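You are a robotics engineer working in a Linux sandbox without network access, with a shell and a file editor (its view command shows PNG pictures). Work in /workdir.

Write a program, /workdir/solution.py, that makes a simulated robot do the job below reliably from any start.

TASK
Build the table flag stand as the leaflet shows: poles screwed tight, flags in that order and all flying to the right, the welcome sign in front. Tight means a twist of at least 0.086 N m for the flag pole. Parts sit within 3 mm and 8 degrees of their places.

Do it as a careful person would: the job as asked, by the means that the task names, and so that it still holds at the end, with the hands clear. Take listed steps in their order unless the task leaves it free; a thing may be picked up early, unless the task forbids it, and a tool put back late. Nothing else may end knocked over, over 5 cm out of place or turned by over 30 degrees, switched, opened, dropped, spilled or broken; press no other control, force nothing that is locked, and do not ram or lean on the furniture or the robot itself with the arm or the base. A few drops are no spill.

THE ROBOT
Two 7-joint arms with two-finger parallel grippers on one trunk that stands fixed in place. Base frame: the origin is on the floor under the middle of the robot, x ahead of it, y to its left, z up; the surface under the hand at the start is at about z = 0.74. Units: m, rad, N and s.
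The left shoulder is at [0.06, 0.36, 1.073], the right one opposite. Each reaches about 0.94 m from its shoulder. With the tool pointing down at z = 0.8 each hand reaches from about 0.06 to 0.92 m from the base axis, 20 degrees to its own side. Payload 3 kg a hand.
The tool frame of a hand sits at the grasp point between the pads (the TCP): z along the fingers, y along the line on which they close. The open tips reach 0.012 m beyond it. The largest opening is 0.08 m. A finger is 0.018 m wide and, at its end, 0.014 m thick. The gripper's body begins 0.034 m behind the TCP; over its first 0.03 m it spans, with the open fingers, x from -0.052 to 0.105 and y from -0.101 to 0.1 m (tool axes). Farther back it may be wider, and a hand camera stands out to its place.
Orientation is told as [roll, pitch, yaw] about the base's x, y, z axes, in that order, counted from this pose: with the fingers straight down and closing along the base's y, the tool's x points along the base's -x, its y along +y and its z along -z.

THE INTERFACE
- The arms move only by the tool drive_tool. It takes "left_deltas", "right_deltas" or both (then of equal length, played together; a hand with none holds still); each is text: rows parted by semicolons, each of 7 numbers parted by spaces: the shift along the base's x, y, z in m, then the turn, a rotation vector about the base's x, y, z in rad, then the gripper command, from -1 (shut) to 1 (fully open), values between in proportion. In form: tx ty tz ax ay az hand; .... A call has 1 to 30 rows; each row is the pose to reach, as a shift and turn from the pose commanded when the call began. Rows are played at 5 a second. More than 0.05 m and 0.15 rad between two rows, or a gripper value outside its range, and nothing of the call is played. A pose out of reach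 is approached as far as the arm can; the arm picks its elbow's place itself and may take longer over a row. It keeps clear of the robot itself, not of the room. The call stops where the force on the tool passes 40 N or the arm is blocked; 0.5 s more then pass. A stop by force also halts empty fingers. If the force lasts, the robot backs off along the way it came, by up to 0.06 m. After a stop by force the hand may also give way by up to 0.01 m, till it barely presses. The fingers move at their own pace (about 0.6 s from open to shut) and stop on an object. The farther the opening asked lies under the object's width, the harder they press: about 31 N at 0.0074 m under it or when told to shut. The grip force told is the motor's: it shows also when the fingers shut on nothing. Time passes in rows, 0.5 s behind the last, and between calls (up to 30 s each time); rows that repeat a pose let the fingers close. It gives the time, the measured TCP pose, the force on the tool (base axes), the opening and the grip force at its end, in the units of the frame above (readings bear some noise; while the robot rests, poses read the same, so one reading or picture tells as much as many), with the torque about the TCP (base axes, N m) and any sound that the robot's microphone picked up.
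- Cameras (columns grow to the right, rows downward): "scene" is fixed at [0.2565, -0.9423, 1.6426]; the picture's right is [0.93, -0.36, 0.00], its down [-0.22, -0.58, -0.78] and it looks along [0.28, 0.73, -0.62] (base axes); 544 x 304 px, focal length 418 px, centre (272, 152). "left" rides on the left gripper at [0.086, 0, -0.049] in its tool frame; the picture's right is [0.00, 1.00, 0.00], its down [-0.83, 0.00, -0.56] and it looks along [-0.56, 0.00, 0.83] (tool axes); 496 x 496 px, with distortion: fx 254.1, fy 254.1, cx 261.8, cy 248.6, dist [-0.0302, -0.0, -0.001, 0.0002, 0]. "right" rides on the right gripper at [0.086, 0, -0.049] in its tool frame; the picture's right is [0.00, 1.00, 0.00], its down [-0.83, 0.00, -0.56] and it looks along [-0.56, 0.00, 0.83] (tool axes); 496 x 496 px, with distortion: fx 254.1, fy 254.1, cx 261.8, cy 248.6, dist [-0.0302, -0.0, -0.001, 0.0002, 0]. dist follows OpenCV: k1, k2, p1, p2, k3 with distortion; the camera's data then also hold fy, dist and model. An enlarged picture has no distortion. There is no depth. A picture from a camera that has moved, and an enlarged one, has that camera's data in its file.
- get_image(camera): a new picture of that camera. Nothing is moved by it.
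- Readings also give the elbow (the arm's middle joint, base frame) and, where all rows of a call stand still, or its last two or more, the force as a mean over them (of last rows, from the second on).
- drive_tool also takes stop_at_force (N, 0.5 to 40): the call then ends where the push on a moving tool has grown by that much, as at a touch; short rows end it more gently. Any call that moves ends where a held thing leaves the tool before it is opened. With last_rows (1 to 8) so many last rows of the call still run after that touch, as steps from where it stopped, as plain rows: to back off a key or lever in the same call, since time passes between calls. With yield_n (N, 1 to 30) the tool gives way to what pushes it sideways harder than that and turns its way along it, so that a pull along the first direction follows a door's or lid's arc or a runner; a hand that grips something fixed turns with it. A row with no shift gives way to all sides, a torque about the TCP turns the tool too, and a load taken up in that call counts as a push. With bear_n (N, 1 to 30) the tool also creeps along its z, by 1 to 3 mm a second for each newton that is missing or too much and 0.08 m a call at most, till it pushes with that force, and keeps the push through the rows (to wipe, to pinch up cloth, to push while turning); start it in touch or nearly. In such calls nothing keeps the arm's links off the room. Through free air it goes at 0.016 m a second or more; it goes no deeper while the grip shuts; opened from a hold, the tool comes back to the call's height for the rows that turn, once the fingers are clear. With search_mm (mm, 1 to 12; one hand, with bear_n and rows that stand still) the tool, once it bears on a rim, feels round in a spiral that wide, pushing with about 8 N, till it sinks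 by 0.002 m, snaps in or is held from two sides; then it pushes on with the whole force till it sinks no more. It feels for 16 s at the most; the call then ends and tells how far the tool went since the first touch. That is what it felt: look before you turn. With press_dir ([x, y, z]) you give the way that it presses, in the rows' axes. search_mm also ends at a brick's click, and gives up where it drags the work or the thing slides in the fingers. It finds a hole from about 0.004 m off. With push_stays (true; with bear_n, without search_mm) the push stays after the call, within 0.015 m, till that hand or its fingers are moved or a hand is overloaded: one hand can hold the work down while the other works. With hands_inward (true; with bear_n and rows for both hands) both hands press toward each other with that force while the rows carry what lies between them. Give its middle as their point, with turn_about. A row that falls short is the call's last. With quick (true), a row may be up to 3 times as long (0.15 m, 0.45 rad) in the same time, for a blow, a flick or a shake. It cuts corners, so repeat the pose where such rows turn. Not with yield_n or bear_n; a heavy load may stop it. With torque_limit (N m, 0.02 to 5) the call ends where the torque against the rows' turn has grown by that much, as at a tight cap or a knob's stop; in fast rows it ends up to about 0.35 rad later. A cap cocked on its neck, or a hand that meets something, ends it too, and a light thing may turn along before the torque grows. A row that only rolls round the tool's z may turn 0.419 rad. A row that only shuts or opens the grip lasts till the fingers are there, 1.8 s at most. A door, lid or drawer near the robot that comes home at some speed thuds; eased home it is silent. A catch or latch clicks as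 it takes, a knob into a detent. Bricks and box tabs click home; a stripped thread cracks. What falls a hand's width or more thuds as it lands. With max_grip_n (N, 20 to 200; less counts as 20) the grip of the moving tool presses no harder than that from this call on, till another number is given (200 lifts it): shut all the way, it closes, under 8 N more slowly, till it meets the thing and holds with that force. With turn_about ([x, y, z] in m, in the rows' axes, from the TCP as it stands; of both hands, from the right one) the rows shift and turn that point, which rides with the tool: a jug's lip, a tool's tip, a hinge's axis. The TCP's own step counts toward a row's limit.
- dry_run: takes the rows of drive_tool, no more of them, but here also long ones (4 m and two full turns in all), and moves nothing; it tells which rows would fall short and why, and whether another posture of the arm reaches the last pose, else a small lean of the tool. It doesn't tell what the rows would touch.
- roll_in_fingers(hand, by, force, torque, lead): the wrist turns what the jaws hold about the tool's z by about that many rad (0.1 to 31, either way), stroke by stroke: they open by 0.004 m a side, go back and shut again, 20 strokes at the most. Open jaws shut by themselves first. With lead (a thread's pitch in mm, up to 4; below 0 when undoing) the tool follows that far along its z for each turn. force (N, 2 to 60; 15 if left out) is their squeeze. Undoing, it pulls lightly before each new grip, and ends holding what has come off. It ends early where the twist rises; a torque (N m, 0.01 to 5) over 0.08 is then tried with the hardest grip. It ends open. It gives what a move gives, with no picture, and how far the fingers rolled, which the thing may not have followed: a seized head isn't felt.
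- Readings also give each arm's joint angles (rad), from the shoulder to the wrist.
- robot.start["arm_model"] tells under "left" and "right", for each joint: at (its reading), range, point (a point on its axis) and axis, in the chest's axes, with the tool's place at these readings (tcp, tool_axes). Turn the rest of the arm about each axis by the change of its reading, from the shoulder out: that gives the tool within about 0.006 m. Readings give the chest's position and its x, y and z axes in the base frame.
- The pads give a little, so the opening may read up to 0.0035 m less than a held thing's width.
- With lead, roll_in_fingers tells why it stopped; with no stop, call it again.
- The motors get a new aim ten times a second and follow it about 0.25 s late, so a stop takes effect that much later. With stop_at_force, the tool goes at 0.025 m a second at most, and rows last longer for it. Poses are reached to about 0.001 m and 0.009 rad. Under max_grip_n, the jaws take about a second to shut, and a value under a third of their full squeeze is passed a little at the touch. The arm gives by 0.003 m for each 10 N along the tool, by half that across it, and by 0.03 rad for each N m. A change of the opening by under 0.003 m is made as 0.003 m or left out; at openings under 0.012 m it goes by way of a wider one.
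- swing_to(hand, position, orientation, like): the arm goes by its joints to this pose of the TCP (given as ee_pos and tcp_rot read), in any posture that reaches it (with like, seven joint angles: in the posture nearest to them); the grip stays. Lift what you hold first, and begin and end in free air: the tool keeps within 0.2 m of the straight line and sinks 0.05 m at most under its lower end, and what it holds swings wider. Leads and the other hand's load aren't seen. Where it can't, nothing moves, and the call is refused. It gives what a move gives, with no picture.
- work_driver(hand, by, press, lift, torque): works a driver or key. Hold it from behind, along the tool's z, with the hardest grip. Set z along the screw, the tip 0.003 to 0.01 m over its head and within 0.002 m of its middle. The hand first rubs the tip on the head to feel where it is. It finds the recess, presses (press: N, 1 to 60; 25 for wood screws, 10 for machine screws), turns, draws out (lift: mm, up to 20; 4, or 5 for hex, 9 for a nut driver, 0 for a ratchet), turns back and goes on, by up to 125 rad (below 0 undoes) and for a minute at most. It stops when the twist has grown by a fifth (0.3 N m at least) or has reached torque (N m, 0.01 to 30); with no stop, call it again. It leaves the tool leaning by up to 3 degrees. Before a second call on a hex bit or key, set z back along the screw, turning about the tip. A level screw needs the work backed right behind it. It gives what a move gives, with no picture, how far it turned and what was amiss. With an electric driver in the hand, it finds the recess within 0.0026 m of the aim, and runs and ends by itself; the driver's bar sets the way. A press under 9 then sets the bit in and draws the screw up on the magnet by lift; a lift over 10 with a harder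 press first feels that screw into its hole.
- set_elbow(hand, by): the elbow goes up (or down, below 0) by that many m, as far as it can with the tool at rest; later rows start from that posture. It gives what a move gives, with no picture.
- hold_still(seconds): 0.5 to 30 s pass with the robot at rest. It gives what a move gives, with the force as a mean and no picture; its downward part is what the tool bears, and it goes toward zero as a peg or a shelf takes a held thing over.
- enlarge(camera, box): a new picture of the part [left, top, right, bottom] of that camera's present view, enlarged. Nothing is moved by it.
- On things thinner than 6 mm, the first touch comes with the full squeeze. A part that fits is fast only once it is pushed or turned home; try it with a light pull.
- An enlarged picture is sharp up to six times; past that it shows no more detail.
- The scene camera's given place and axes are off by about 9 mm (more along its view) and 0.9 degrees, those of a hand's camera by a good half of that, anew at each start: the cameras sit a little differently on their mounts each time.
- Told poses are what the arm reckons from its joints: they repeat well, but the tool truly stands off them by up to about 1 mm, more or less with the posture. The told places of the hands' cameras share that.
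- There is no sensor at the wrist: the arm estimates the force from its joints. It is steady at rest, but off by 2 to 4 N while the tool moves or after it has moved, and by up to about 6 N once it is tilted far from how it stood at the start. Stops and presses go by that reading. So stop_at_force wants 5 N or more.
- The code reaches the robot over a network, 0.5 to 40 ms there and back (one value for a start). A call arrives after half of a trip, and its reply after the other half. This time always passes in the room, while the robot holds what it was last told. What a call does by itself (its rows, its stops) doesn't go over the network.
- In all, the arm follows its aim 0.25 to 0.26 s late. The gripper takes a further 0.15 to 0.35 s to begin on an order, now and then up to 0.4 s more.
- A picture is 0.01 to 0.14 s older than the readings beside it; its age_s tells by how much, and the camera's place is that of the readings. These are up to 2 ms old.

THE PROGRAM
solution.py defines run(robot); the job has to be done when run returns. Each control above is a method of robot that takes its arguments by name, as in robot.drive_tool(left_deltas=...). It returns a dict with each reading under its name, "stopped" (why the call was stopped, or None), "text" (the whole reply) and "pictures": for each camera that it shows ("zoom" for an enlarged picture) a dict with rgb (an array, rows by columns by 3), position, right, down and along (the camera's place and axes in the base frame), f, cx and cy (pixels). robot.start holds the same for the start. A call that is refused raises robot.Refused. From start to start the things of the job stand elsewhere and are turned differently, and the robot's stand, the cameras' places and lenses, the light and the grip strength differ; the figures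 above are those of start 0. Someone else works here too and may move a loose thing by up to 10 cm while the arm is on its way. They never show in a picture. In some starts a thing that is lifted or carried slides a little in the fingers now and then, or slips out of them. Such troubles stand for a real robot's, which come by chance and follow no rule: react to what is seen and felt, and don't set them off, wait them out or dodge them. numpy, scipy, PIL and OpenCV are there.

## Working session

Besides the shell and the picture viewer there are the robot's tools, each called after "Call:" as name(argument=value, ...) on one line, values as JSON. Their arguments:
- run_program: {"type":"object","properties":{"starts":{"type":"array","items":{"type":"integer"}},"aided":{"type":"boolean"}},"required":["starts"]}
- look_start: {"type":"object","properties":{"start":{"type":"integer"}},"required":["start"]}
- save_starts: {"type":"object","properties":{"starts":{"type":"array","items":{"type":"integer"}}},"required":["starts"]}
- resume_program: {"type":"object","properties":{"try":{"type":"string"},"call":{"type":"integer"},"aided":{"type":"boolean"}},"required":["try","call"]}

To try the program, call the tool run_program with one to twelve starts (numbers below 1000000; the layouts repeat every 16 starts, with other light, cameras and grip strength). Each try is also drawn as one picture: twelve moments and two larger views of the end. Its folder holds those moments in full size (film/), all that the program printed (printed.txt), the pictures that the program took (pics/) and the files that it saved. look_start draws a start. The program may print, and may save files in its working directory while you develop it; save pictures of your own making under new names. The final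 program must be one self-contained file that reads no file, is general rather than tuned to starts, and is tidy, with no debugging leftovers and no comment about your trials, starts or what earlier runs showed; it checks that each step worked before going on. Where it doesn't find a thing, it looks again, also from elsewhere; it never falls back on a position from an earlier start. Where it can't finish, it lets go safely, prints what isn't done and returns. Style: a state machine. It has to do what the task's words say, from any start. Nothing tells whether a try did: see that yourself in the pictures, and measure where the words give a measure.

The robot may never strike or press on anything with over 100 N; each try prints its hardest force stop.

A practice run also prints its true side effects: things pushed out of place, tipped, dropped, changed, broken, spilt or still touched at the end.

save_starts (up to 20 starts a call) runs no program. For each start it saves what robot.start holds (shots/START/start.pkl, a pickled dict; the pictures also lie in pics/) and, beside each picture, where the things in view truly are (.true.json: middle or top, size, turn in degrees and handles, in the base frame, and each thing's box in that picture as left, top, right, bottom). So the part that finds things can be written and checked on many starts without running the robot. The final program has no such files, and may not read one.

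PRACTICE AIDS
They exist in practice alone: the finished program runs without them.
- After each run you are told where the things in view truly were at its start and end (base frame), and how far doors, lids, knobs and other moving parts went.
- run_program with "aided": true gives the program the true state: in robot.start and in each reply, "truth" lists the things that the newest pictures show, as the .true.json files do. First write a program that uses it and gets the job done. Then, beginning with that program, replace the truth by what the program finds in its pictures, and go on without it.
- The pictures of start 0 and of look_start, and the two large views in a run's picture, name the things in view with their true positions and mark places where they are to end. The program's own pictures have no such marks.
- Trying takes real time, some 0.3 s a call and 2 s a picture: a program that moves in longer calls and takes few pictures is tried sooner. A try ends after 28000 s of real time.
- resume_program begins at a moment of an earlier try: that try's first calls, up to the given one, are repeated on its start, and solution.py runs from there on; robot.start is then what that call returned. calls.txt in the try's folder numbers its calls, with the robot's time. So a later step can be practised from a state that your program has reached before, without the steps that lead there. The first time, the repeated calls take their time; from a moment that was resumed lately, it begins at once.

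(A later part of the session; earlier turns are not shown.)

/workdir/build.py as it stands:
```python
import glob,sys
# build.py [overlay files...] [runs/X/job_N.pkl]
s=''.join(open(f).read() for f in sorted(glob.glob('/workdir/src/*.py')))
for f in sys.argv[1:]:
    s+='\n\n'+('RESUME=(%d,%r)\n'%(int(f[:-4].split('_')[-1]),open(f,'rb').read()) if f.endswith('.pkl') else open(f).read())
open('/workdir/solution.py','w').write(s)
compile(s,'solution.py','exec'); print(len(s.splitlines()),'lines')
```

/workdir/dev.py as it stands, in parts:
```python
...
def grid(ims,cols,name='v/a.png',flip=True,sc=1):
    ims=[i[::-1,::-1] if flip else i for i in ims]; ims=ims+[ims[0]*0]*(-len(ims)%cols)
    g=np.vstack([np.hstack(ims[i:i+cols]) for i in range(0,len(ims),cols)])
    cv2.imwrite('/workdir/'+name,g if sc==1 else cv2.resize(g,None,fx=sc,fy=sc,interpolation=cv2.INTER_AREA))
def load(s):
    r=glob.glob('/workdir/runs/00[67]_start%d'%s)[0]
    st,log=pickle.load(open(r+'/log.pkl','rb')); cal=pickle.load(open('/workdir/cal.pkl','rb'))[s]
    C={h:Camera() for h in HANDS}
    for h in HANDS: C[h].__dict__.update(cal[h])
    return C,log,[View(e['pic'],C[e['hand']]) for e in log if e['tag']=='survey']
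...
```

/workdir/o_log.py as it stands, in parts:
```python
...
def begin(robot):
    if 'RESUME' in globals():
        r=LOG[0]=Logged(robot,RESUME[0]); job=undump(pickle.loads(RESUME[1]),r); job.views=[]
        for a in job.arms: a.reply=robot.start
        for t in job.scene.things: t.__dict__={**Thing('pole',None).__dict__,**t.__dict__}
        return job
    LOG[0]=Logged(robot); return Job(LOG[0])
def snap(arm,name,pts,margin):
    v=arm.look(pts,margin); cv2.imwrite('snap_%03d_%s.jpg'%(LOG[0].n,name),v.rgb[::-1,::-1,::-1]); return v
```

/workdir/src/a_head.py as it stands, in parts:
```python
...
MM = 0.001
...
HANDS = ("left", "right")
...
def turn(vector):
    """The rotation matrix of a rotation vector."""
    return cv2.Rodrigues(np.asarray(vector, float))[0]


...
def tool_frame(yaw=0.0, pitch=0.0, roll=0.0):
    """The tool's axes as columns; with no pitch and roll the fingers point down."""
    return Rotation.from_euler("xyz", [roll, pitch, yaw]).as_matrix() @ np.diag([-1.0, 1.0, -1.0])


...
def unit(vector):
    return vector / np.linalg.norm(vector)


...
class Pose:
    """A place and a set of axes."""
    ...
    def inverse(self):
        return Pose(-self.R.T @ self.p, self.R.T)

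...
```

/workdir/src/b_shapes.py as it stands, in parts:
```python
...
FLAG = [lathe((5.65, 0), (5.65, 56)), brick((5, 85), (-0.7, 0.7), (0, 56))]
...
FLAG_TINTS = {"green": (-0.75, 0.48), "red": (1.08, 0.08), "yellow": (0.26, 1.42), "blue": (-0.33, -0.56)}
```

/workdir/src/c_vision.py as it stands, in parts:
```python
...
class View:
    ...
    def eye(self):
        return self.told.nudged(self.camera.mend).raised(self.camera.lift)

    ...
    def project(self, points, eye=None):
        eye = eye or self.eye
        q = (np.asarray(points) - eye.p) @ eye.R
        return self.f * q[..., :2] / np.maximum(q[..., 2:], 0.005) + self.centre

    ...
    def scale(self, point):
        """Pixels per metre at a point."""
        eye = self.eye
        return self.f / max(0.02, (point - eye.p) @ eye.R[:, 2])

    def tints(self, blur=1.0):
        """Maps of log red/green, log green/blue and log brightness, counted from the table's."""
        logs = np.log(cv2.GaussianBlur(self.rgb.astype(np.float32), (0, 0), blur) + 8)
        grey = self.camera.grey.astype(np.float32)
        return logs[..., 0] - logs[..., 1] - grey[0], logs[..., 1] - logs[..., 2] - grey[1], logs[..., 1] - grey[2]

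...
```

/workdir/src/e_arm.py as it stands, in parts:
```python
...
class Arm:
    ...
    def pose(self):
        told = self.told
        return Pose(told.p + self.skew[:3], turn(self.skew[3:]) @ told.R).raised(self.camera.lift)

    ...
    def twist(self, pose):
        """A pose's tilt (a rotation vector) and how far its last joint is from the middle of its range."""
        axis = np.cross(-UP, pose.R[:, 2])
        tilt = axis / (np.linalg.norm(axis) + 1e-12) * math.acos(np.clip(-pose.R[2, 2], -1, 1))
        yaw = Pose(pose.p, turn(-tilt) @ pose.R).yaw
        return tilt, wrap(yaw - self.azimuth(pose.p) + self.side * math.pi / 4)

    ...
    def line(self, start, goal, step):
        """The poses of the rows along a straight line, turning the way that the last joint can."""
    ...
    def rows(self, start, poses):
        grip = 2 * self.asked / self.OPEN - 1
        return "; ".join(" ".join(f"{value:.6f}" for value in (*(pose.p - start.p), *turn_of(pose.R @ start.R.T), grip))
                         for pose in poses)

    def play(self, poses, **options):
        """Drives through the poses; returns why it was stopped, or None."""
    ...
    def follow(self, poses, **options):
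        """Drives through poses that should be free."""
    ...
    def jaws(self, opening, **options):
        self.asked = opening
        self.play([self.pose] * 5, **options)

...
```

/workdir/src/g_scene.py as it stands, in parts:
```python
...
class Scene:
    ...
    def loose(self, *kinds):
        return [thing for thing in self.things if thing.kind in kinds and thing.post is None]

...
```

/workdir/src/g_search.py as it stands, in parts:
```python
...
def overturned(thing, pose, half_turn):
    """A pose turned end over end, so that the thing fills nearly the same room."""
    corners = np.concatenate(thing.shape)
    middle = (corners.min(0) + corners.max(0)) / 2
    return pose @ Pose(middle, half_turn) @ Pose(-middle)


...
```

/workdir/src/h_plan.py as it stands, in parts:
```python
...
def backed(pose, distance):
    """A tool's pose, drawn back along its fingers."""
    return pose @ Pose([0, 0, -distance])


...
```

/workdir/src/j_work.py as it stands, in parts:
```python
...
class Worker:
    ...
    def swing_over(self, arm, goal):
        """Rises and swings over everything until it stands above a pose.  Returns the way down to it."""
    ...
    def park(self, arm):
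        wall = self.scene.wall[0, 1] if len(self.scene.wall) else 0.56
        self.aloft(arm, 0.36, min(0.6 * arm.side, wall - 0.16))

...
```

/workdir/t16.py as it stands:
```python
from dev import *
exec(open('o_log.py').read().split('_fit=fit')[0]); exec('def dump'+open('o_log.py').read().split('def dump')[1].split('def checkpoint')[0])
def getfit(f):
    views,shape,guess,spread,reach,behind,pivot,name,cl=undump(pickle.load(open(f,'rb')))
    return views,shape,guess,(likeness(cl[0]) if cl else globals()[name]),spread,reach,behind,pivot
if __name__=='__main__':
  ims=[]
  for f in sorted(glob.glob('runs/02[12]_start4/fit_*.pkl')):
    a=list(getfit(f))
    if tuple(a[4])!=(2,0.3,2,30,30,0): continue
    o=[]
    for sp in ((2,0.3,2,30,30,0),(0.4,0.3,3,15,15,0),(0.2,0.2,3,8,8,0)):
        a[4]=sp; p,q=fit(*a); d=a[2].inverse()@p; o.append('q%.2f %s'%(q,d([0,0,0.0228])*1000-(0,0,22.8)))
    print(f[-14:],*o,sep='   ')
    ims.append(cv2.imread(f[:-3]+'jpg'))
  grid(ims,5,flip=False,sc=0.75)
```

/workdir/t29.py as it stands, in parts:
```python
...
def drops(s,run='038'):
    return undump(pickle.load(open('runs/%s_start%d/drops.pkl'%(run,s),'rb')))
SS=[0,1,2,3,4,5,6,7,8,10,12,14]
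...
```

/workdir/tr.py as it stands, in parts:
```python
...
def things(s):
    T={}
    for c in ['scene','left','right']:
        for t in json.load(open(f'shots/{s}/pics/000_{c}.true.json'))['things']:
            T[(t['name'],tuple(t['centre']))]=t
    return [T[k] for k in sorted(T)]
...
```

```bash
cd /workdir; cat src/k_job.py; cat o_log.py o_r.py o_x.py o_y.py
```

```text
# ------------------------------------------------------------------ the job

class State(enum.Enum):
    """The states of the job; each value names the method of Job that does the state's step."""
    SURVEY = "survey"
    CALIBRATE = "calibrate"
    CHOOSE = "choose"
    SWING = "swing_flag"
    TAKE = "take_part"
    PUT_DOWN = "put_part_down"
    FIT = "fit_part"
    TIGHTEN = "tighten"
    REVISIT = "revisit"
    CHECK = "check"
    MEND = "mend"
    RECOVER = "recover"
    FINISH = "finish"
    END = None


PATIENCE = 8        # so many setbacks in a row are borne
MOST_STEPS = 400


class Job(Worker):
    """The state machine.  Each state's method does its step and returns the next state."""

    def __init__(self, robot):
        super().__init__(robot)
        self.state = State.SURVEY
        self.views = []         # the pictures of the last survey
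        self.plan = NO_PLAN
        self.post = None        # the post that is being worked on
        self.setbacks = 0       # since a part was last found to sit as it should
        self.inspected = False  # whether the flags have been looked at again, after everything else

    def run(self):
        for count in itertools.count():
            if self.state is State.END:
                return
            if self.setbacks > PATIENCE or count > MOST_STEPS:
                self.state = State.FINISH
            self.state = self.step()

    def step(self):
        try:
            return getattr(self, self.state.value)()
        except (Trouble, self.robot.Refused) as trouble:
            print(f"{self.state.name}: {trouble}")
            self.setbacks += 1
            return State.RECOVER

    # -------- the states

    def survey(self):
        self.photograph()
        if not all(arm.camera.calibrated for arm in self.arms):
            self.find_fixtures()
            self.find_loose_parts()
            return State.CALIBRATE
        self.follow_fixtures()
        self.find_loose_parts()
        return State.CHOOSE

    def calibrate(self):
        for arm in self.arms:
            if not arm.camera.calibrated:
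                self.calibrate_arm(arm)
        self.find_fixtures()
        self.find_loose_parts()
        return State.CHOOSE

    def choose(self):
        """Picks the next thing to do, in the leaflet's order."""
        scene = self.scene
        if self.load:
            return State.PUT_DOWN if self.plan.post is None or self.setbacks % 3 == 0 else State.FIT
        for kind in STEPS:
            for part in scene.mounted(kind):
                if not part.done:
                    self.plan, self.post = Plan(0.0, None, part), part.post
                    return State.REVISIT if kind != "pole" or part.spun > THREAD_TURN / 2 else State.MEND
            if scene.empty_posts(kind):
                return self.choose_part(kind)
        if self.inspected:
            return State.FINISH
        self.inspected = True
        for flag in scene.mounted("flag"):
            flag.done = False
        return State.CHOOSE

    def choose_part(self, kind):
        scene, planner = self.scene, self.planner
        if kind == "pole" and not scene.mounted(kind):
            self.plan, self.post = planner.fetch(planner.hemmed_in()), SLOT_POST
            if self.plan.cost < math.inf:
                return State.TAKE
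        self.post = scene.empty_posts(kind)[-1]
        things = [thing for thing in scene.loose(kind) if kind != "flag" or thing.colour == FLAG_ORDER[self.post]]
        if not things:
            raise Trouble(f"a {kind} is missing")
        self.plan = planner.next_move(things, self.post)
        return State.SWING if self.plan.swing else State.TAKE

    def swing_flag(self):
        self.swing(self.plan.thing, self.plan.swing)
        return State.CHOOSE

    def take_part(self):
        self.take(self.plan.arm, self.plan.thing, self.plan.grasp)
        return State.PUT_DOWN if self.plan.post is None else State.FIT

    def put_part_down(self):
        self.put_down(self.post)
        return State.CHOOSE

    def fit_part(self):
        if self.load.kind == "sign":
            self.slot_in(self.post)
        else:
            self.drive_home(self.thread_on(self.post), self.post)
        return State.CHECK

    def tighten(self):
        self.wrench(self.plan.thing)
        self.plan.thing.done, self.setbacks = True, 0
        return State.CHOOSE

    def revisit(self):
        part = self.plan.thing
        arm, pose = self.planner.viewpoint(part)
        self.plan, arm.asked = self.plan._replace(arm=arm), WIDE[part.kind]
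        self.travel(arm, pose)
        return State.CHECK

    def check(self):
        part = self.plan.thing
        high, turned = self.check_seat(self.plan.arm, part)
        if high > 2 * MM or abs(turned) > math.radians(4):
            self.setbacks += 1
            return State.MEND
        if part.kind == "pole":
            return State.TIGHTEN
        part.done, self.setbacks = True, 0
        return State.CHOOSE

    def mend(self):
        part = self.plan.thing
        arm, grasp = self.planner.regrasp(part)
        self.plan = Plan(0.0, arm, part, grasp, part.post)
        self.reseat(arm, part, grasp)
        return State.CHECK

    def recover(self):
        """Gets clear of what went wrong, so that the table can be looked at anew."""
        if self.aim:
            arm, pose = self.aim
            arm.shunned.append(pose)
            self.aim = None
        if self.load:
            self.check_hold(self.post)
        for arm in self.arms:
            self.back_off(arm)
        for part in self.scene.things:
            if part.kind in STEPS and not part.done and part.doubts > 1:
                part.post = None
        return State.SURVEY

    def finish(self):
        """Lets go of whatever is held, takes the hands away and tells what is not done."""
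        for action in [self.set_down_load, self.drop_load] + [functools.partial(self.park, arm) for arm in self.arms]:
            try:
                action()
            except (Trouble, self.robot.Refused) as trouble:
                print(f"FINISH: {trouble}")
        undone = [f"{kind} ({count})" for kind in STEPS
                  if (count := len(self.scene.empty_posts(kind)) + sum(not part.done for part in self.scene.mounted(kind)))]
        print("Not done: " + ", ".join(undone) if undone else "The flag stand is built.")
        return State.END

    def set_down_load(self):
        if self.load:
            self.back_off(self.holder)
            self.put_down(self.post)

    def drop_load(self):
        """Lowers the held part onto whatever is under it."""
        if self.load:
            arm = self.holder
            self.lower(TABLE, Arm.GENTLE)
            self.unload(self.load_pose)
            self.back_off(arm)

    # -------- finding things

    def photograph(self):
        """Takes pictures of the whole table; after a setback it takes them from other places."""
        shift = 0.04 * math.sin(2.0 * self.setbacks)
        self.views = []
        for arm, ys in zip(self.arms, ((0.40, 0.16), (-0.35, -0.08))):
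            self.make_way(arm)
            views = []
            for x, y in ((0.42, ys[0]), (0.66, ys[0]), (0.66, ys[1]), (0.42, ys[1])):
                self.aloft(arm, x + shift, y - abs(shift))
                views.append(arm.picture([42, 0, 482, 440]))
                if arm is self.holder:
                    views[-1].carried = [self.load_pose(piece) for piece in self.load.shape]
            arm.camera.grey = table_tint(views)
            self.views += views

    def photograph_place(self, place, radius):
        """Takes enlarged pictures of a place from all round it."""
        arm = min(self.arms, key=lambda it: flat_distance(it.shoulder, place))
        self.make_way(arm)
        views = []
        for side in np.radians([-95, -35, 35, 95]):
            yaw = arm.azimuth(place) + side
            x, y, _ = place - 0.14 * yawed(yaw)[:, 0]
            self.aloft(arm, max(x, 0.3), min(y, self.scene.wall[0, 1] - 0.16), yaw)
            views.append(arm.look(place, radius))
        return views

    def find_fixtures(self):
        """Lays out the scene from scratch: the base, the block with the poles, and the rack with the flags and the sign."""
        survey = Survey(self.views)
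        base, (block, poles), flags = survey.base(), survey.block(), survey.flags()
        if base is None or block is None or len(poles) < len(POSTS) or len(flags) < len(POSTS):
            raise Trouble("the base, the poles and the flags are not all to be seen")
        things = [Thing("base", base), Thing("block", block), Thing("rack", flags["green"])]
        things += [Thing("stud", Pose(base(STUD_PLACES[post])), post=post) for post in POSTS]
        things += [Thing("pole", Pose(place)) for place in poles]
        things += [Thing("flag", pose, colour) for colour, pose in flags.items()]
        self.scene.things = things + [Thing("sign", flags["green"] @ Pose(SIGN_IN_RACK))]

    def masked_survey(self):
        """The survey, less the parts whose places are known and which could be taken for others."""
        survey = Survey(self.views)
        survey.hide([piece for part in self.scene.things for piece in part.pieces
                     if part.kind in STEPS and part is not self.load and (part.done or not part.doubts)
                     and (part.post is not None or part.kind not in ("rosette", "finial"))])
        return survey

    def follow_fixtures(self):
        for fixture in self.scene.loose(*FIXTURES):
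            pose = self.masked_survey().moved(fixture)
            if pose:
                self.scene.move_fixture(fixture, pose)

    def find_loose_parts(self):
        """Finds the rosettes and the finials that are neither held nor mounted, and what else is in the way."""
        scene, survey = self.scene, self.masked_survey()
        for kind, places in zip(("rosette", "finial"), survey.loose_parts(scene.loose(*FIXTURES))):
            known = [part for part in scene.loose(kind) if part is not self.load]
            hidden = [part for part in known if not part.doubts and all(flat_distance(part.pose.p, p) > 0.015 for p in places)]
            scene.things = [thing for thing in scene.things if thing not in known]
            wanted = len(POSTS) - sum(thing.kind == kind for thing in scene.things)
            scene.things += ([Thing(kind, Pose(place)) for place in places] + hidden)[:wanted]
        scene.wall = survey.wall()
        scene.clutter = survey.clutter([piece for thing in scene.things for piece in thing.pieces])

    def calibration_poses(self, arm, place):
        middle = arm.twisted(place, np.zeros(3), 0.0).yaw
        groups = [[Pose(at_height(place, TABLE + height), tool_frame(middle + yaw)) for yaw in yaws]
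                  for height, yaws in ((0.28, (0, -1.5, 1.5)), (0.12, (1.5, 0, -1.5)))]
        for shift, roll in ((0.05, 0), (-0.05, 0), (0, 0.4), (0, -0.4)):
            groups.append([Pose(place, tool_frame(middle, 0, roll)) @ Pose([0, shift, -0.135])])
        return groups

    def calibrate_arm(self, arm):
        """Finds the true place of an arm's camera by looking at one small part from many sides."""
        scene = self.scene

        def awkwardness(part):
            poses = sum(self.calibration_poses(arm, part.pose.p), [])
            return (effort(arm, poses, Arm.OPEN, scene.points()) + flat_distance(part.pose.p, (0.58, 0.12 * arm.side))
                    + 1.2 * (part.kind == "rosette"))       # a rosette's flank mirrors the table

        part = min(scene.loose("rosette", "finial"), key=awkwardness, default=None)
        if part is None or awkwardness(part) == math.inf:
            raise Trouble(f"the {arm.name} camera has nothing to be calibrated by")
        groups = self.calibration_poses(arm, part.pose.p)
        views = []
        for poses in groups:
            views.append([])
            for pose in poses:
                self.travel(arm, pose)
                views[-1].append(arm.look(part.pose.p + 0.01 * UP, 0.038))
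        screens = [piece for other in scene.loose(*ROUND) if other is not part for piece in other.pieces]
        if not calibrate(arm.camera, views, part.shape, part.pose.p, screens):
            self.aim = arm, groups[0][0]
            raise Trouble(f"the pictures of the {arm.name} camera do not agree")


def run(robot):
    Job(robot).run()
import pickle,time,os,traceback
np.set_printoptions(precision=2,suppress=True,linewidth=220)
class Logged:
    def __init__(s,robot,n=0): s._r=robot; s.n=n; s.start=robot.start; s.Refused=robot.Refused; s.last=robot.start
    def __getattr__(s,k):
        f=getattr(s._r,k)
        def g(**kw):
            s.n+=1; o=f(**kw)
            if k not in('enlarge','get_image','dry_run'):
                s.last=o
                h=kw.get('hand') or ('left' if 'left_deltas' in kw else 'right'); ex={a:b for a,b in kw.items() if 'deltas' not in a and a not in('hand','position','orientation','like')}
                rows=kw.get(h+'_deltas','').split(';')
                if VERB or ex or o['stopped']:
                    print('  #%d %s %s n%d %s p%s F%s T%s op%.1f g%.0f %s'%(s.n,k[:5],h[0],len(rows),ex or '',np.round(np.array(o[h+'_ee_pos'])*1000,1).tolist(),o[h+'_contact_force'],o[h+'_wrist_torque'],o[h+'_opening']*1000,o[h+'_grasp_force'],(o['stopped'] or '')[:60]),
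                          {a:b for a,b in o.items() if not a.startswith(('left','right','chest','stopped')) and a not in('text','stopped','clock','pictures','truth')} or '')
            return o
        return g
VERB=False; LOG=[None]; FITS=[]
_fit=fit
def fit(views,shape,guess,feature,spread,reach,behind=(),pivot=(0,0,0)):
    p,q=_fit(views,shape,guess,feature,spread,reach,behind,pivot)
    if spread[0]!=30 and shape is not SIGN_EDGE:
        d=guess.inverse()@p; n=LOG[0].n; v=views[-1]; name='fit_%03d_%d'%(n,len(FITS)); FITS.append(name)
        print('  %s q%.2f d%s r%s'%(name,q,d.p*1000,np.round(turn_of(d.R)*1000)))
        im=v.rgb[...,::-1].copy(); m=cv2.dilate(v.cover(v.hand_pieces()+list(behind)),np.ones((7,7),np.uint8))
        P,_=outline(v,[p(x) for x in shape],m,5.0)
        for x in v.project(P): cv2.circle(im,tuple(np.round(x).astype(int)),1,(255,0,255),-1)
        im=im[::-1,::-1].copy(); cv2.putText(im,'%s %.2f'%(name[4:],q),(5,22),0,0.7,(255,255,255),2); cv2.imwrite(name+'.jpg',im)
        pickle.dump(dump((views,shape,guess,spread,reach,list(behind),pivot,getattr(feature,'__name__',''),[c.cell_contents for c in feature.__closure__ or ()])),open(name+'.pkl','wb'))
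    return p,q
def dump(o,memo=None):
    memo={} if memo is None else memo
    if type(o) in(list,tuple): return type(o)(dump(x,memo) for x in o)
    if isinstance(o,dict): return {k:dump(v,memo) for k,v in o.items() if k not in('pictures','truth') }
    if isinstance(o,Logged): return {'@':'robot'}
    if isinstance(o,State): return {'@':'State','v':o.name}
    if isinstance(o,Plan): return {'@':'Plan','v':[dump(x,memo) for x in o]}
    if type(o).__name__ in globals() and type(o) is globals()[type(o).__name__] and hasattr(o,'__dict__') and not isinstance(o,Rotation):
        if id(o) not in memo:
            memo[id(o)]=d={'@':type(o).__name__}; d.update({k:dump(v,memo) for k,v in o.__dict__.items() if k!='views'})
        return memo[id(o)]
    return o
def undump(o,robot=None,memo=None):
    memo={} if memo is None else memo
    if isinstance(o,(list,tuple)): return type(o)(undump(x,robot,memo) for x in o)
    if isinstance(o,dict):
        if o.get('@')=='robot': return robot
        if o.get('@')=='State': return State[o['v']]
        if o.get('@')=='Plan': return Plan(*undump(o['v'],robot,memo))
        if '@' in o:
            if id(o) not in memo:
                c=globals()[o['@']]; memo[id(o)]=x=c.__new__(c); x.__dict__.update({k:undump(v,robot,memo) for k,v in o.items() if k!='@'})
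            return memo[id(o)]
        return {k:undump(v,robot,memo) for k,v in o.items()}
    return o
def checkpoint(job,name=''):
    print('== checkpoint',job.robot.n,name); pickle.dump(dump(job),open('job_%03d.pkl'%job.robot.n,'wb'))
def begin(robot):
    if 'RESUME' in globals():
        r=LOG[0]=Logged(robot,RESUME[0]); job=undump(pickle.loads(RESUME[1]),r); job.views=[]
        for a in job.arms: a.reply=robot.start
        for t in job.scene.things: t.__dict__={**Thing('pole',None).__dict__,**t.__dict__}
        return job
    LOG[0]=Logged(robot); return Job(LOG[0])
def snap(arm,name,pts,margin):
    v=arm.look(pts,margin); cv2.imwrite('snap_%03d_%s.jpg'%(LOG[0].n,name),v.rgb[::-1,::-1,::-1]); return v
STOP=lambda job,e: False
def truth(job,tag):
    o=job.robot._r.get_image(camera='scene'); job.robot.n+=1; T=list(o.get('truth') or [])
    for t in T: print('   T',t['name'],t['centre'],t.get('yaw'),t.get('tilt'))
def beliefs(job):
    for t in job.scene.things:
        if t.kind!='stud': print('   B',t.kind,t.colour or '',t.post,np.round(t.pose.p,3).tolist(),round(math.degrees(t.pose.yaw)),'doubts %d'%t.doubts if t.doubts else '')
SUM=[]
_cs=Worker.check_seat
def check_seat(s,arm,part):
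    h,t=_cs(s,arm,part); print('check',part.kind,part.post,round(h*1000,1),round(math.degrees(t),1)); return h,t
Worker.check_seat=check_seat
_ca=Job.calibrate_arm
def calibrate_arm(s,arm): _ca(s,arm); print('cal',arm.name,arm.camera.mend*1000,round(arm.camera.lift*1000,2))
Job.calibrate_arm=calibrate_arm
def step(s):
    st=s.state
    if st in(State.CHOOSE,State.RECOVER,State.FIT,State.TIGHTEN,State.MEND): pickle.dump(dump(s),open('job_%03d.pkl'%s.robot.n,'wb'))
    p=s.plan
    print('== %d %s t%.0f w%.0f'%(s.robot.n,st.name,s.robot.last['clock'],time.time()-T0),*((p.thing.colour or p.thing.kind,s.post,p.arm.name,'%.1f'%p.cost,'fetch' if p.post is None else '') if p.thing and st in(State.TAKE,State.SWING) else ()))
    if st is State.MEND: SUM.append('%d MEND %s'%(s.robot.n,p.thing.kind))
    try:
        nx=getattr(s,st.value)()
        if st is State.SURVEY:
            pickle.dump(dump((s.views,s.scene)),open('survey_%03d.pkl'%s.robot.n,'wb'))
            if s.setbacks: beliefs(s)
    except (Trouble,s.robot.Refused) as e:
        where=[f.name for f in traceback.extract_tb(e.__traceback__)][2:]
        print('!! %d %s: %s'%(s.robot.n,st.name,e),where); SUM.append('%d %s %s: %s'%(s.robot.n,st.name,p.thing and p.thing.kind,str(e)[:70]))
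        print('   text:',[l for l in s.robot.last['text'].split('\n') if not l.startswith(('left_','right_','chest','clock'))],[s.robot.last[h+'_joint angles'] for h in HANDS])
        truth(s,'trouble'); s.setbacks+=1
        if st is State.SURVEY: pickle.dump(dump((s.views,s.scene)),open('survey_%03d.pkl'%s.robot.n,'wb'))
        if STOP(s,e): s.state=State.RECOVER; pickle.dump(dump(s),open('job_%03d.pkl'%s.robot.n,'wb')); return State.END
        return State.RECOVER
    return nx
Job.step=step
def run(robot):
    global T0; T0=time.time()
    job=begin(robot)
    try: job.run()
    finally:
        print('\n'*1+' '*2500); print('SUM',job.robot.n,sum(t.done for t in job.scene.things),'w%.0f'%(time.time()-T0),SUM)
STOP=lambda job,e: job.setbacks>2 or job.plan.thing is not None and job.plan.thing.kind!='rosette' and 'slipped' in str(e)
def run(robot):
    job=begin(robot); job.survey(); job.calibrate(); sc=job.scene
    rng=np.random.default_rng(int(abs(sc.find('base').pose.p[0])*1e5))
    flags=list(rng.permutation(FLAG_ORDER))[:2]
    things=[sc.find('sign')]+[t for t in sc.loose('flag') if t.colour in flags]+list(rng.choice(sc.loose('finial'),2,replace=False))+list(rng.choice(sc.loose('pole'),1))
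    out=[]
    for t in things:
        try:
            p=job.planner.fetch([t])
            if p.cost==math.inf or p.swing: print('skip',t.kind,t.colour); continue
            job.take(p.arm,t,p.grasp); arm=p.arm
            arm.move(arm.pose.raised(rng.uniform(0.01,0.09)).shifted(np.r_[-rng.uniform(0,0.012),rng.uniform(-0.005,0.005),0]))
            job.origin=None; job.unload(job.load_pose); t.doubts=1
            arm.play([arm.pose]); arm.asked=0.05; arm.play(arm.line(arm.pose,arm.pose.raised(0.04),0.01))
            out.append(t)
        except (Trouble,robot.Refused) as e:
            print('!!',t.kind,e); 
            if job.load: job.unload(job.load_pose); t.doubts=1; out.append(t); p.arm.asked=0.05
            job.back_off(p.arm)
    first=job.views; job.photograph()
    T={}
    for c in ('scene',):
        for x in robot.get_image(camera=c).get('truth') or []: T[(x['name'],tuple(x['centre']))]=x
    close=[]
    for t in out:
        name={'sign':'sign','flag':'table flag','finial':'finial','pole':'flag pole'}[t.kind]
        known=[o.points.mean(0) for o in sc.things if o.kind==t.kind and not o.doubts]+[np.array(c[1]['centre']) for c in close if sc.things[c[0]].kind==t.kind]
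        C=[x for x in T.values() if name in x['name'] and all(flat_distance(x['centre'],k)>0.012 for k in known)]
        if not C: print('unseen',t.kind); continue
        x=min(C,key=lambda x:flat_distance(x['centre'],t.points.mean(0)))
        print('drop',t.kind,t.colour,np.round(t.points.mean(0),3).tolist(),'->',x['centre'],x.get('yaw'),x.get('tilt'))
        r={'sign':0.10,'flag':0.085,'finial':0.05,'pole':0.15}[t.kind]
        try: close.append((sc.things.index(t),x,job.photograph_place(np.array(x['centre'])+rng.uniform(-0.01,0.01,3),r)))
        except (Trouble,robot.Refused) as e: print('!! look',e)
    pickle.dump(dump((first,job.views,sc,close,list(T.values()))),open('drops.pkl','wb'))
    print(' '*2500)
```

```bash
cd /workdir; cat > o_y.py <<'E'
def run(robot):
    job=begin(robot); A,B=job.arms; r=job.robot
    for a in job.arms: job.park(a)
    part=Pose([0.46,0,0.92],turn([math.radians(45),0,0]))   # z leans to -y: toward the right arm
    gB=Pose([0,0,0.027],tool_frame(math.pi/2))
    tB=part@gB
    tA=Pose(part([0,0,0.002]),turn([-math.radians(45),0,0])@tool_frame(-math.pi/2))
    print(tA.R,tB.R,A.twist(tA),B.twist(tB))
    A.asked=0.013; B.asked=0.032
    A.follow(job.swing_over(A,tA)+[tA])
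    B.follow(job.swing_over(B,backed(tB,0.12))+[backed(tB,0.12)])
    print(r.dry_run(right_deltas=B.rows(B.pose,B.line(B.pose,tB,0.005)))['text'])
    for d in (0.07,0.04,0.02,0.01,0.005,0.0):
        st=B.play(B.line(B.pose,backed(tB,d),0.005)+[backed(tB,d)],stop_at_force=8)
        print(d,st,(B.pose.p-backed(tB,d).p)*1000,(A.pose.p-tA.p)*1000,[l for l in B.reply['text'].split('\n') if not l.startswith(('left_','right_','chest','clock'))])
        if d in(0.07,0.0): snap(B,'B',tB.p,0.08); snap(A,'A',tB.p,0.08)
    print([B.reply[h+'_joint angles'] for h in HANDS])
    B.jaws(0.016); A.jaws(0.03)
    print(A.play(A.line(A.pose,backed(tA,0.15),0.01)),(A.pose.p-backed(tA,0.15).p)*1000)
E
python build.py o_log.py o_r.py o_y.py; cat t29.py t31.py dev.py
```

```text
2243 lines
from t16 import *
def drops(s,run='038'):
    return undump(pickle.load(open('runs/%s_start%d/drops.pkl'%(run,s),'rb')))
SS=[0,1,2,3,4,5,6,7,8,10,12,14]
if __name__=='__main__':
    ims=[]
    for s in SS:
        first,views,sc,close,T=drops(s)
        for k,x,vs in close:
            if sc.things[k].kind in sys.argv[1:] and (x['tilt']>3 or 'all' in sys.argv):
                for v in vs[1:3]:
                    im=v.rgb[::-1,::-1,::-1].copy(); cv2.putText(im,'%d %s'%(s,x['tilt']),(5,25),0,0.9,(255,255,255),2); ims.append(im)
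    grid(ims[:24],6,flip=False,sc=0.55)
from t29 import *
ims=[]; R={}
for s in SS:
    first,views,sc,close,T=drops(s)
    for k,x,vs in close:
        t=sc.things[k]
        if t.kind not in sys.argv[1:]: continue
        known=[p for o in sc.things if o.kind not in FIXTURES and not o.doubts for p in o.pieces]
        t0=time.time(); r={'sign':0.10,'flag':0.085,'finial':0.05,'pole':0.15}[t.kind]; c=np.array(x['centre'])
        p,q=locate(vs,t,c+0.01,r,known); cs=np.concatenate(t.shape); m=p((cs.min(0)+cs.max(0))/2)
        print(s,t.kind,t.colour,'q%.2f'%q,'err',(m-c)*1000,'tilt %.0f/%d'%(math.degrees(math.acos(p.R[2,2])),x['tilt']),'low %.1f'%((p(cs)[:,2].min()-TABLE)*1000),'%.1fs'%(time.time()-t0))
        R[s,k]=(p.p,p.R)
        if q<0.7 or x['tilt']>3: ims.append(draw(vs[2],[p(a) for a in t.shape]))
if ims: grid(ims[:18],6,sc=0.55)
pickle.dump(R,open('v/poses_%s.pkl'%sys.argv[1],'wb'))
import glob,pickle,time,sys
for f in sorted(glob.glob('/workdir/src/*.py')): exec(compile(open(f).read(),f,'exec'))
np.set_printoptions(precision=2,suppress=True,linewidth=200)
def draw(view,pieces,sc=1,col=(255,0,255),im=None,hid=True):
    if im is None: im=cv2.resize(view.rgb,None,fx=sc,fy=sc,interpolation=cv2.INTER_CUBIC)[...,::-1].copy()
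    m=view.cover(view.hand_pieces()) if hid else np.zeros(view.rgb.shape[:2],np.uint8)
    if len(pieces):
      P,n=outline(view,pieces,m)
      for p in view.project(P): cv2.circle(im,tuple(np.round((p+0.5)*sc-0.5).astype(int)),1 if sc>1 else 0,col,-1)
    return im
def grid(ims,cols,name='v/a.png',flip=True,sc=1):
    ims=[i[::-1,::-1] if flip else i for i in ims]; ims=ims+[ims[0]*0]*(-len(ims)%cols)
    g=np.vstack([np.hstack(ims[i:i+cols]) for i in range(0,len(ims),cols)])
    cv2.imwrite('/workdir/'+name,g if sc==1 else cv2.resize(g,None,fx=sc,fy=sc,interpolation=cv2.INTER_AREA))
def load(s):
    r=glob.glob('/workdir/runs/00[67]_start%d'%s)[0]
    st,log=pickle.load(open(r+'/log.pkl','rb')); cal=pickle.load(open('/workdir/cal.pkl','rb'))[s]
    C={h:Camera() for h in HANDS}
    for h in HANDS: C[h].__dict__.update(cal[h])
    return C,log,[View(e['pic'],C[e['hand']]) for e in log if e['tag']=='survey']
def mkview(d):
    v=View.__new__(View); v.__dict__.update(d); v.told=Pose(**d['told']); c=Camera(); c.__dict__.update(d['camera']); v.camera=c; return v
def meas(r):
    log,T=pickle.load(open('/workdir/runs/%s/log.pkl'%r,'rb'))
    return [(e['tag'],mkview(e['v'])) for e in log],[Thing(k,Pose(**p),c) for k,c,p in T]
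def pfit(views,fn,p0,feature,windows=(14,10,7,4,3,3),hide=None,sig=3.0):
    p0=np.array(p0,float); p=p0.copy(); maps=[feature(*v.tints()).astype(np.float32) for v in views]
    masks=[cv2.dilate(v.cover(v.hand_pieces()+(hide or [])),np.ones((7,7),np.uint8)) for v in views]
    def sd(v,piece,spots):
        h=cv2.convexHull(v.project(piece).astype(np.float32),returnPoints=False)[:,0]; q=v.project(piece)[h]; e=np.roll(q,-1,0)-q; l=np.linalg.norm(e,axis=1); k=l>1e-3
        n=np.c_[e[k,1],-e[k,0]]/l[k,None]; return (spots@n.T-(q[k]*n).sum(1)).max(1)
    for w in windows:
        M=[]; P=fn(p)
        for v,m,mask in zip(views,maps,masks):
            allm=v.cover(P)|mask
            for i,piece in enumerate(P):
                pts,n=outline(v,[piece],allm)
                if len(pts)<2: continue
                px=v.project(pts); o,s=nearest_edges(m,px,n,w); M.append((v,i,px+n*o[:,None],ramp(s,0.02,0.1)/np.sqrt(1+(o/(0.35*w))**2)))
        def res(q):
            P=fn(q); return np.concatenate([wt*sd(v,P[i],sp) for v,i,sp,wt in M]+[(q-p0)/sig])
        r=least_squares(res,p,max_nfev=10,diff_step=None,x_scale=1.0); p=r.x
    return p,np.sqrt(np.mean(r.fun**2))
```

Call:
run_program(starts=[0])

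```text
start 0: the program ran to its end; ended at 40 s after 24 calls; force stops 0; side effects: none; picture: runs/039_start0/film.png
truly, at the start (base frame, m): weighted flag base middle [0.588, 0.048, 0.764], turned -87.0 degrees; rosette middle [0.802, 0.139, 0.744], turned 99.0 degrees; table flag middle [0.893, -0.121, 0.784], turned -98.0 degrees; ball finial middle [0.62, -0.326, 0.755], turned 144.0 degrees; rosette middle [0.727, 0.231, 0.744], turned -109.0 degrees; table flag middle [0.853, -0.116, 0.784], turned -98.0 degrees; ball finial middle [0.691, 0.068, 0.755], turned 54.0 degrees; rosette middle [0.801, 0.243, 0.744], turned -117.0 degrees; table flag middle [0.814, -0.111, 0.784], turned -98.0 degrees; ball finial middle [0.795, 0.073, 0.755], turned -69.0 degrees; rosette middle [0.778, -0.284, 0.744], turned 23.0 degrees; table flag middle [0.774, -0.105, 0.784], turned -98.0 degrees; ball finial middle [0.704, -0.292, 0.755], turned 58.0 degrees; welcome sign middle [0.729, -0.104, 0.764], turned -98.0 degrees; flag pole middle [0.651, 0.403, 0.839], turned 76.0 degrees; flag pole middle [0.719, 0.386, 0.839], turned 76.0 degrees
truly, at the end (base frame, m): weighted flag base middle [0.588, 0.048, 0.764], turned -87.0 degrees; rosette middle [0.802, 0.139, 0.744], turned 99.0 degrees; table flag middle [0.893, -0.121, 0.784], turned -98.0 degrees; ball finial middle [0.62, -0.326, 0.755], turned 144.0 degrees; rosette middle [0.727, 0.231, 0.744], turned -109.0 degrees; table flag middle [0.853, -0.116, 0.784], turned -98.0 degrees; ball finial middle [0.691, 0.068, 0.755], turned 54.0 degrees; rosette middle [0.801, 0.243, 0.744], turned -117.0 degrees; table flag middle [0.814, -0.111, 0.784], turned -98.0 degrees; ball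 finial middle [0.795, 0.073, 0.755], turned -69.0 degrees; rosette middle [0.778, -0.284, 0.744], turned 23.0 degrees; table flag middle [0.774, -0.105, 0.784], turned -98.0 degrees; ball finial middle [0.704, -0.292, 0.755], turned 58.0 degrees; welcome sign middle [0.729, -0.104, 0.764], turned -98.0 degrees; flag pole middle [0.651, 0.403, 0.839], turned 76.0 degrees; flag pole middle [0.719, 0.386, 0.839], turned 76.0 degrees
[[-0.    1.    0.  ]
 [ 0.71  0.   -0.71]
 [-0.71 -0.   -0.71]] [[-0.   -1.    0.  ]
 [-0.71  0.    0.71]
 [-0.71  0.   -0.71]] (array([-0.79, -0.  ,  0.  ]), -0.050633158367317854) (array([ 0.79, -0.  ,  0.  ]), 0.07958755323024747)
every row is in reach
  #12 drive r n12 {'stop_at_force': 8} p[460.8, -68.4, 989.2] F[0.4, 1.2, -0.1] T[-0.26, -0.04, 0.1] op31.9 g0  
0.07 None [0.8  0.19 0.61] [-0.1  -0.69 -0.51] ["right joints allow a turn about the tool's z of: [4.014, -1.571]"]
  #15 drive r n8 {'stop_at_force': 8} p[460.4, -47.7, 967.0] F[0.2, 0.6, 0.3] T[-0.23, -0.01, 0.0] op31.9 g0  
0.04 None [-0.33 -0.35 -0.41] [-0.68 -1.42 -0.08] ["right joints allow a turn about the tool's z of: [4.014, -1.396]"]
  #16 drive r n5 {'stop_at_force': 8} p[460.5, -33.0, 953.2] F[0.0, 1.4, 0.2] T[-0.3, -0.06, -0.07] op31.9 g0  
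0.02 None [-0.23  0.21 -0.07] [-0.68 -1.42 -0.08] ["right joints allow a turn about the tool's z of: [4.189, -1.396]"]
  #17 drive r n3 {'stop_at_force': 8} p[460.4, -25.8, 946.3] F[0.6, 2.3, 0.9] T[-0.5, -0.04, -0.06] op31.9 g0  
0.01 None [-0.33  0.34  0.1 ] [-0.68 -1.42 -0.08] ["right joints allow a turn about the tool's z of: [4.189, -1.396]"]
  #18 drive r n2 {'stop_at_force': 8} p[460.3, -22.2, 943.2] F[0.8, -0.9, 0.2] T[-0.17, 0.02, -0.05] op31.9 g0  
0.005 None [-0.43  0.4   0.54] [-0.68 -1.42 -0.08] ["right joints allow a turn about the tool's z of: [4.189, -1.396]"]
  #19 drive r n3 {'stop_at_force': 8} p[461.7, -19.9, 938.3] F[1.3, 1.7, 1.1] T[-0.39, 0.07, 0.04] op31.9 g0  
0.0 None [ 0.97 -0.83 -0.83] [-0.68 -1.42 -0.08] ["right joints allow a turn about the tool's z of: [4.189, -1.396]"]
[[0.806, 0.15, -0.152, 2.386, 1.497, 0.609, -2.213], [0.843, 0.084, -0.239, 2.429, 1.429, 0.646, -2.175]]
None [0.32 0.22 0.14]
```

```bash
cd /workdir; ls runs/039_start0 runs/039_start0/film; python mont.py v/a.png 4 0.7 0 runs/039_start0/snap_*.jpg; cat mont.py
```

```text
runs/039_start0:
calls.txt
film
film.png
pics
printed.txt
snap_013_B.jpg
snap_014_A.jpg
snap_020_B.jpg
snap_021_A.jpg
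solution.py

runs/039_start0/film:
00_0s.png
01_6s.png
02_6s.png
03_15s.png
04_22s.png
05_22s.png
06_27s.png
07_27s.png
08_34s.png
09_40s.png
10_40s.png
11_40s.png
import sys
from PIL import Image
# mont.py out cols scale rot files...
out,cols,sc,rot=sys.argv[1],int(sys.argv[2]),float(sys.argv[3]),int(sys.argv[4])
ims=[Image.open(f).convert('RGB') for f in sys.argv[5:]]
ims=[i.rotate(rot,expand=True).resize((int((i.width if rot%180==0 else i.height)*sc),int((i.height if rot%180==0 else i.width)*sc)),Image.LANCZOS) for i in ims]
w=max(i.width for i in ims);h=max(i.height for i in ims)
W=Image.new('RGB',(w*cols,h*((len(ims)+cols-1)//cols)))
for k,i in enumerate(ims): W.paste(i,(w*(k%cols),h*(k//cols)))
W.save(out)
```

View /workdir/runs/039_start0/film.png

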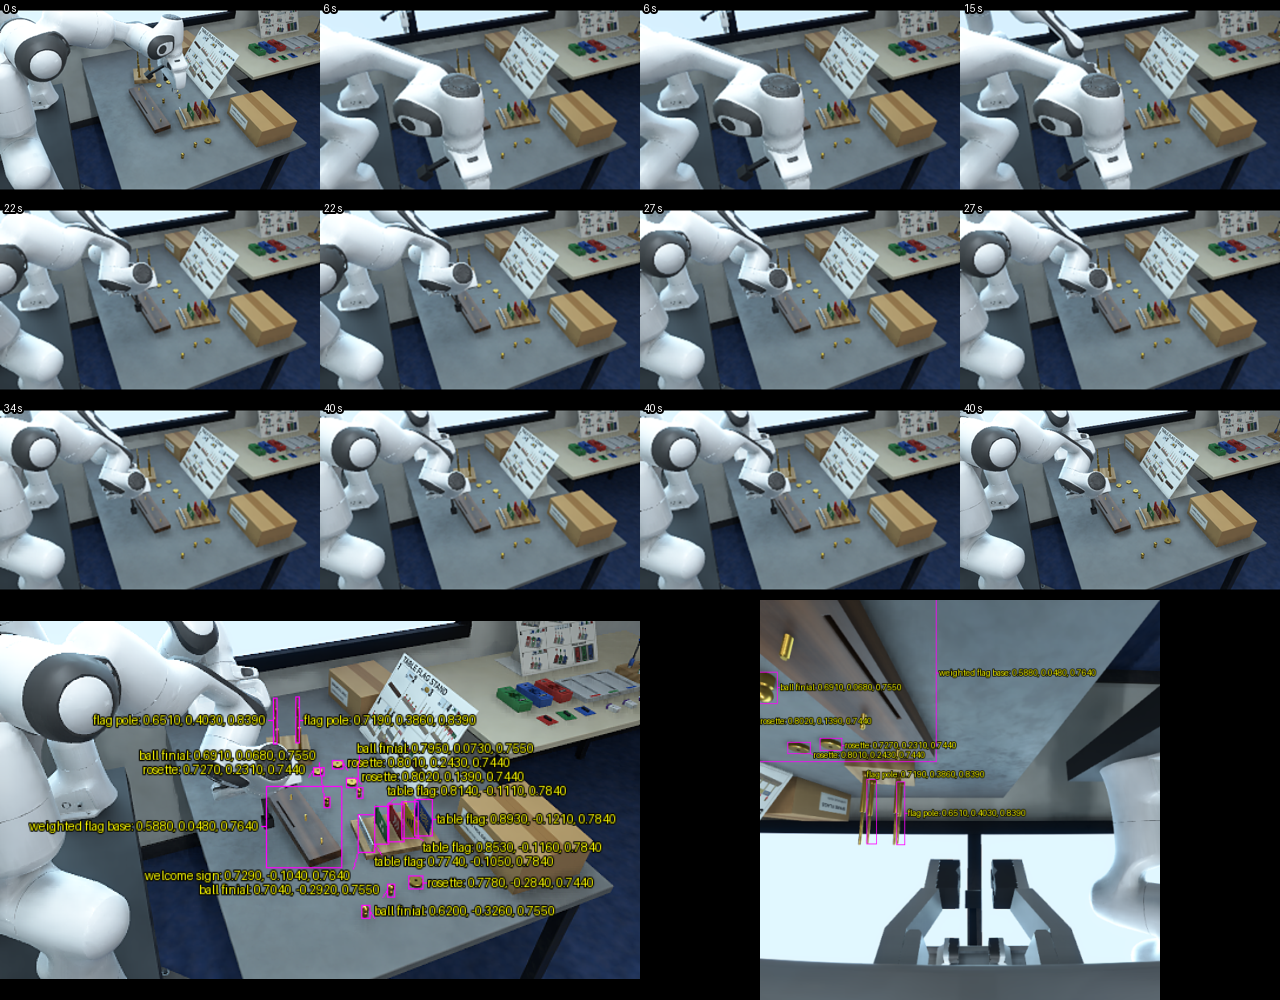

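View /workdir/v/a.png

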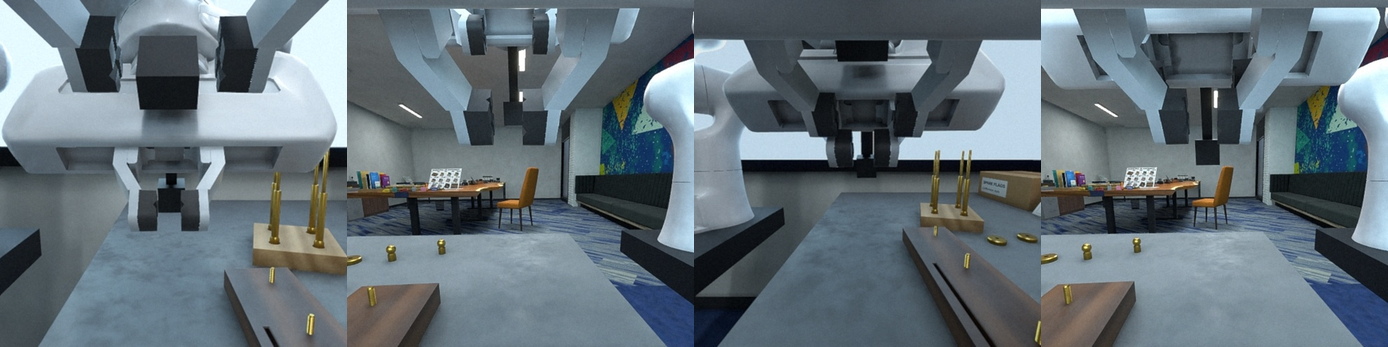

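```bash
cd /workdir; cat > t32.py <<'E'
from t29 import *
R=pickle.load(open('v/poses_sign.pkl','rb')); ims=[]
for s in SS:
    first,views,sc,close,T=drops(s)
    for k,x,vs in close:
        t=sc.things[k]
        if t.kind not in('flag','sign') or (s,k) not in R: continue
        p=Pose(*R[s,k])
        mid=p([0.045 if t.colour else 0,0,0.028 if t.colour else 0.018])
        v=max(vs,key=lambda v:abs(unit(v.eye.p-mid)@p.R[:,1])); c=abs(unit(v.eye.p-mid)@p.R[:,1])
        if c<0.6: continue
        if (x['tilt']>90)!=(p.R[2,2]<0): p=overturned(t,p,HALF_TURNS[0])
        side=1 if p.inverse()(v.eye.p)[1]<0 else -1
        X,Z=np.meshgrid(np.arange(-65,65,0.5),np.arange(33,-33,-0.5))
        P=p(MM*np.dstack([side*X+(45 if t.colour else 0),0*X,Z+(28 if t.colour else 18)]))
        im=cv2.remap(v.rgb,np.float32(v.project(P)),None,cv2.INTER_LINEAR)[...,::-1].copy()
        cv2.putText(im,'%d t%d s%d'%(s,x['tilt'],side),(2,12),0,0.45,(0,255,0),1); ims.append(im)
print(len(ims)); grid(ims,5,flip=False)
E
python t32.py
```

```text
6
```

View /workdir/v/a.png

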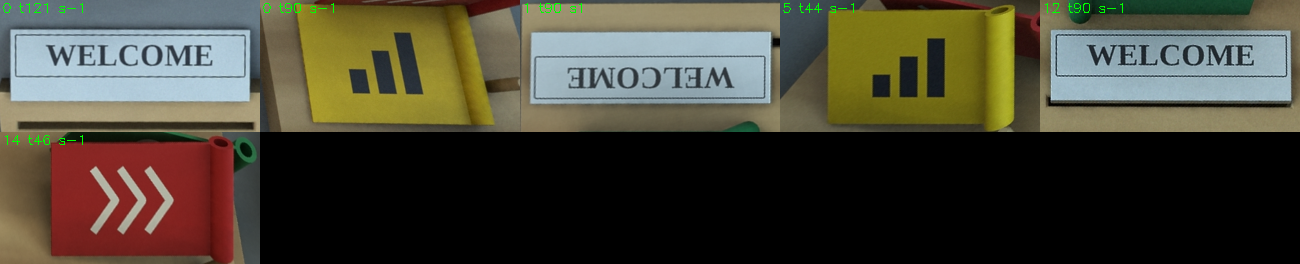

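```bash
cd /workdir; cat > t33.py <<'E'
from t29 import *
R=pickle.load(open('v/poses_sign.pkl','rb')); best={}
def consider(t,p,v,tag):
    mid=p([0.045,0,0.028]); d=unit(v.eye.p-mid); c=abs(d@p.R[:,1]); px=v.project(p(np.concatenate(FLAG)))
    if px.min()<0 or px.max()>v.size[0]: return
    side=1 if p.inverse()(v.eye.p)[1]<0 else -1
    X,Z=np.meshgrid(np.arange(-50,50,0.4),np.arange(32,-32,-0.4))
    P=p(MM*np.dstack([side*X+45,0*X,Z+28]))
    im=cv2.remap(v.rgb,np.float32(v.project(P)),None,cv2.INTER_CUBIC)[...,::-1].copy()
    a,b,l=v.tints(); m=cv2.remap(np.float32(np.hypot(a-FLAG_TINTS[t.colour][0],b-FLAG_TINTS[t.colour][1])<0.45),np.float32(v.project(P)),None,cv2.INTER_LINEAR).mean()
    cv2.putText(im,'%s s%d'%(tag,side),(2,12),0,0.45,(255,255,255),1)
    best.setdefault((t.colour,side),[]).append((c*v.scale(mid)*m**3,im))
for s in SS:
    first,views,sc,close,T=drops(s)
    for t in sc.loose('flag'):
        k=sc.things.index(t)
        if t.doubts and (s,k) not in R: continue
        p=Pose(*R[s,k]) if t.doubts else t.pose
        if t.doubts:
            x=[c[1] for c in close if c[0]==k][0]
            if (x['tilt']>90)!=(p.R[2,2]<0): p=overturned(t,p,HALF_TURNS[0])
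        for v in views+sum([c[2] for c in close],[]): consider(t,p,v,str(s))
ims=[]
for k in sorted(best):
    L=sorted(best[k],key=lambda i:-i[0])[:2]; ims+=[i for _,i in L]
grid(ims,4,flip=False)
E
python t33.py
```

```text
(no output)
```

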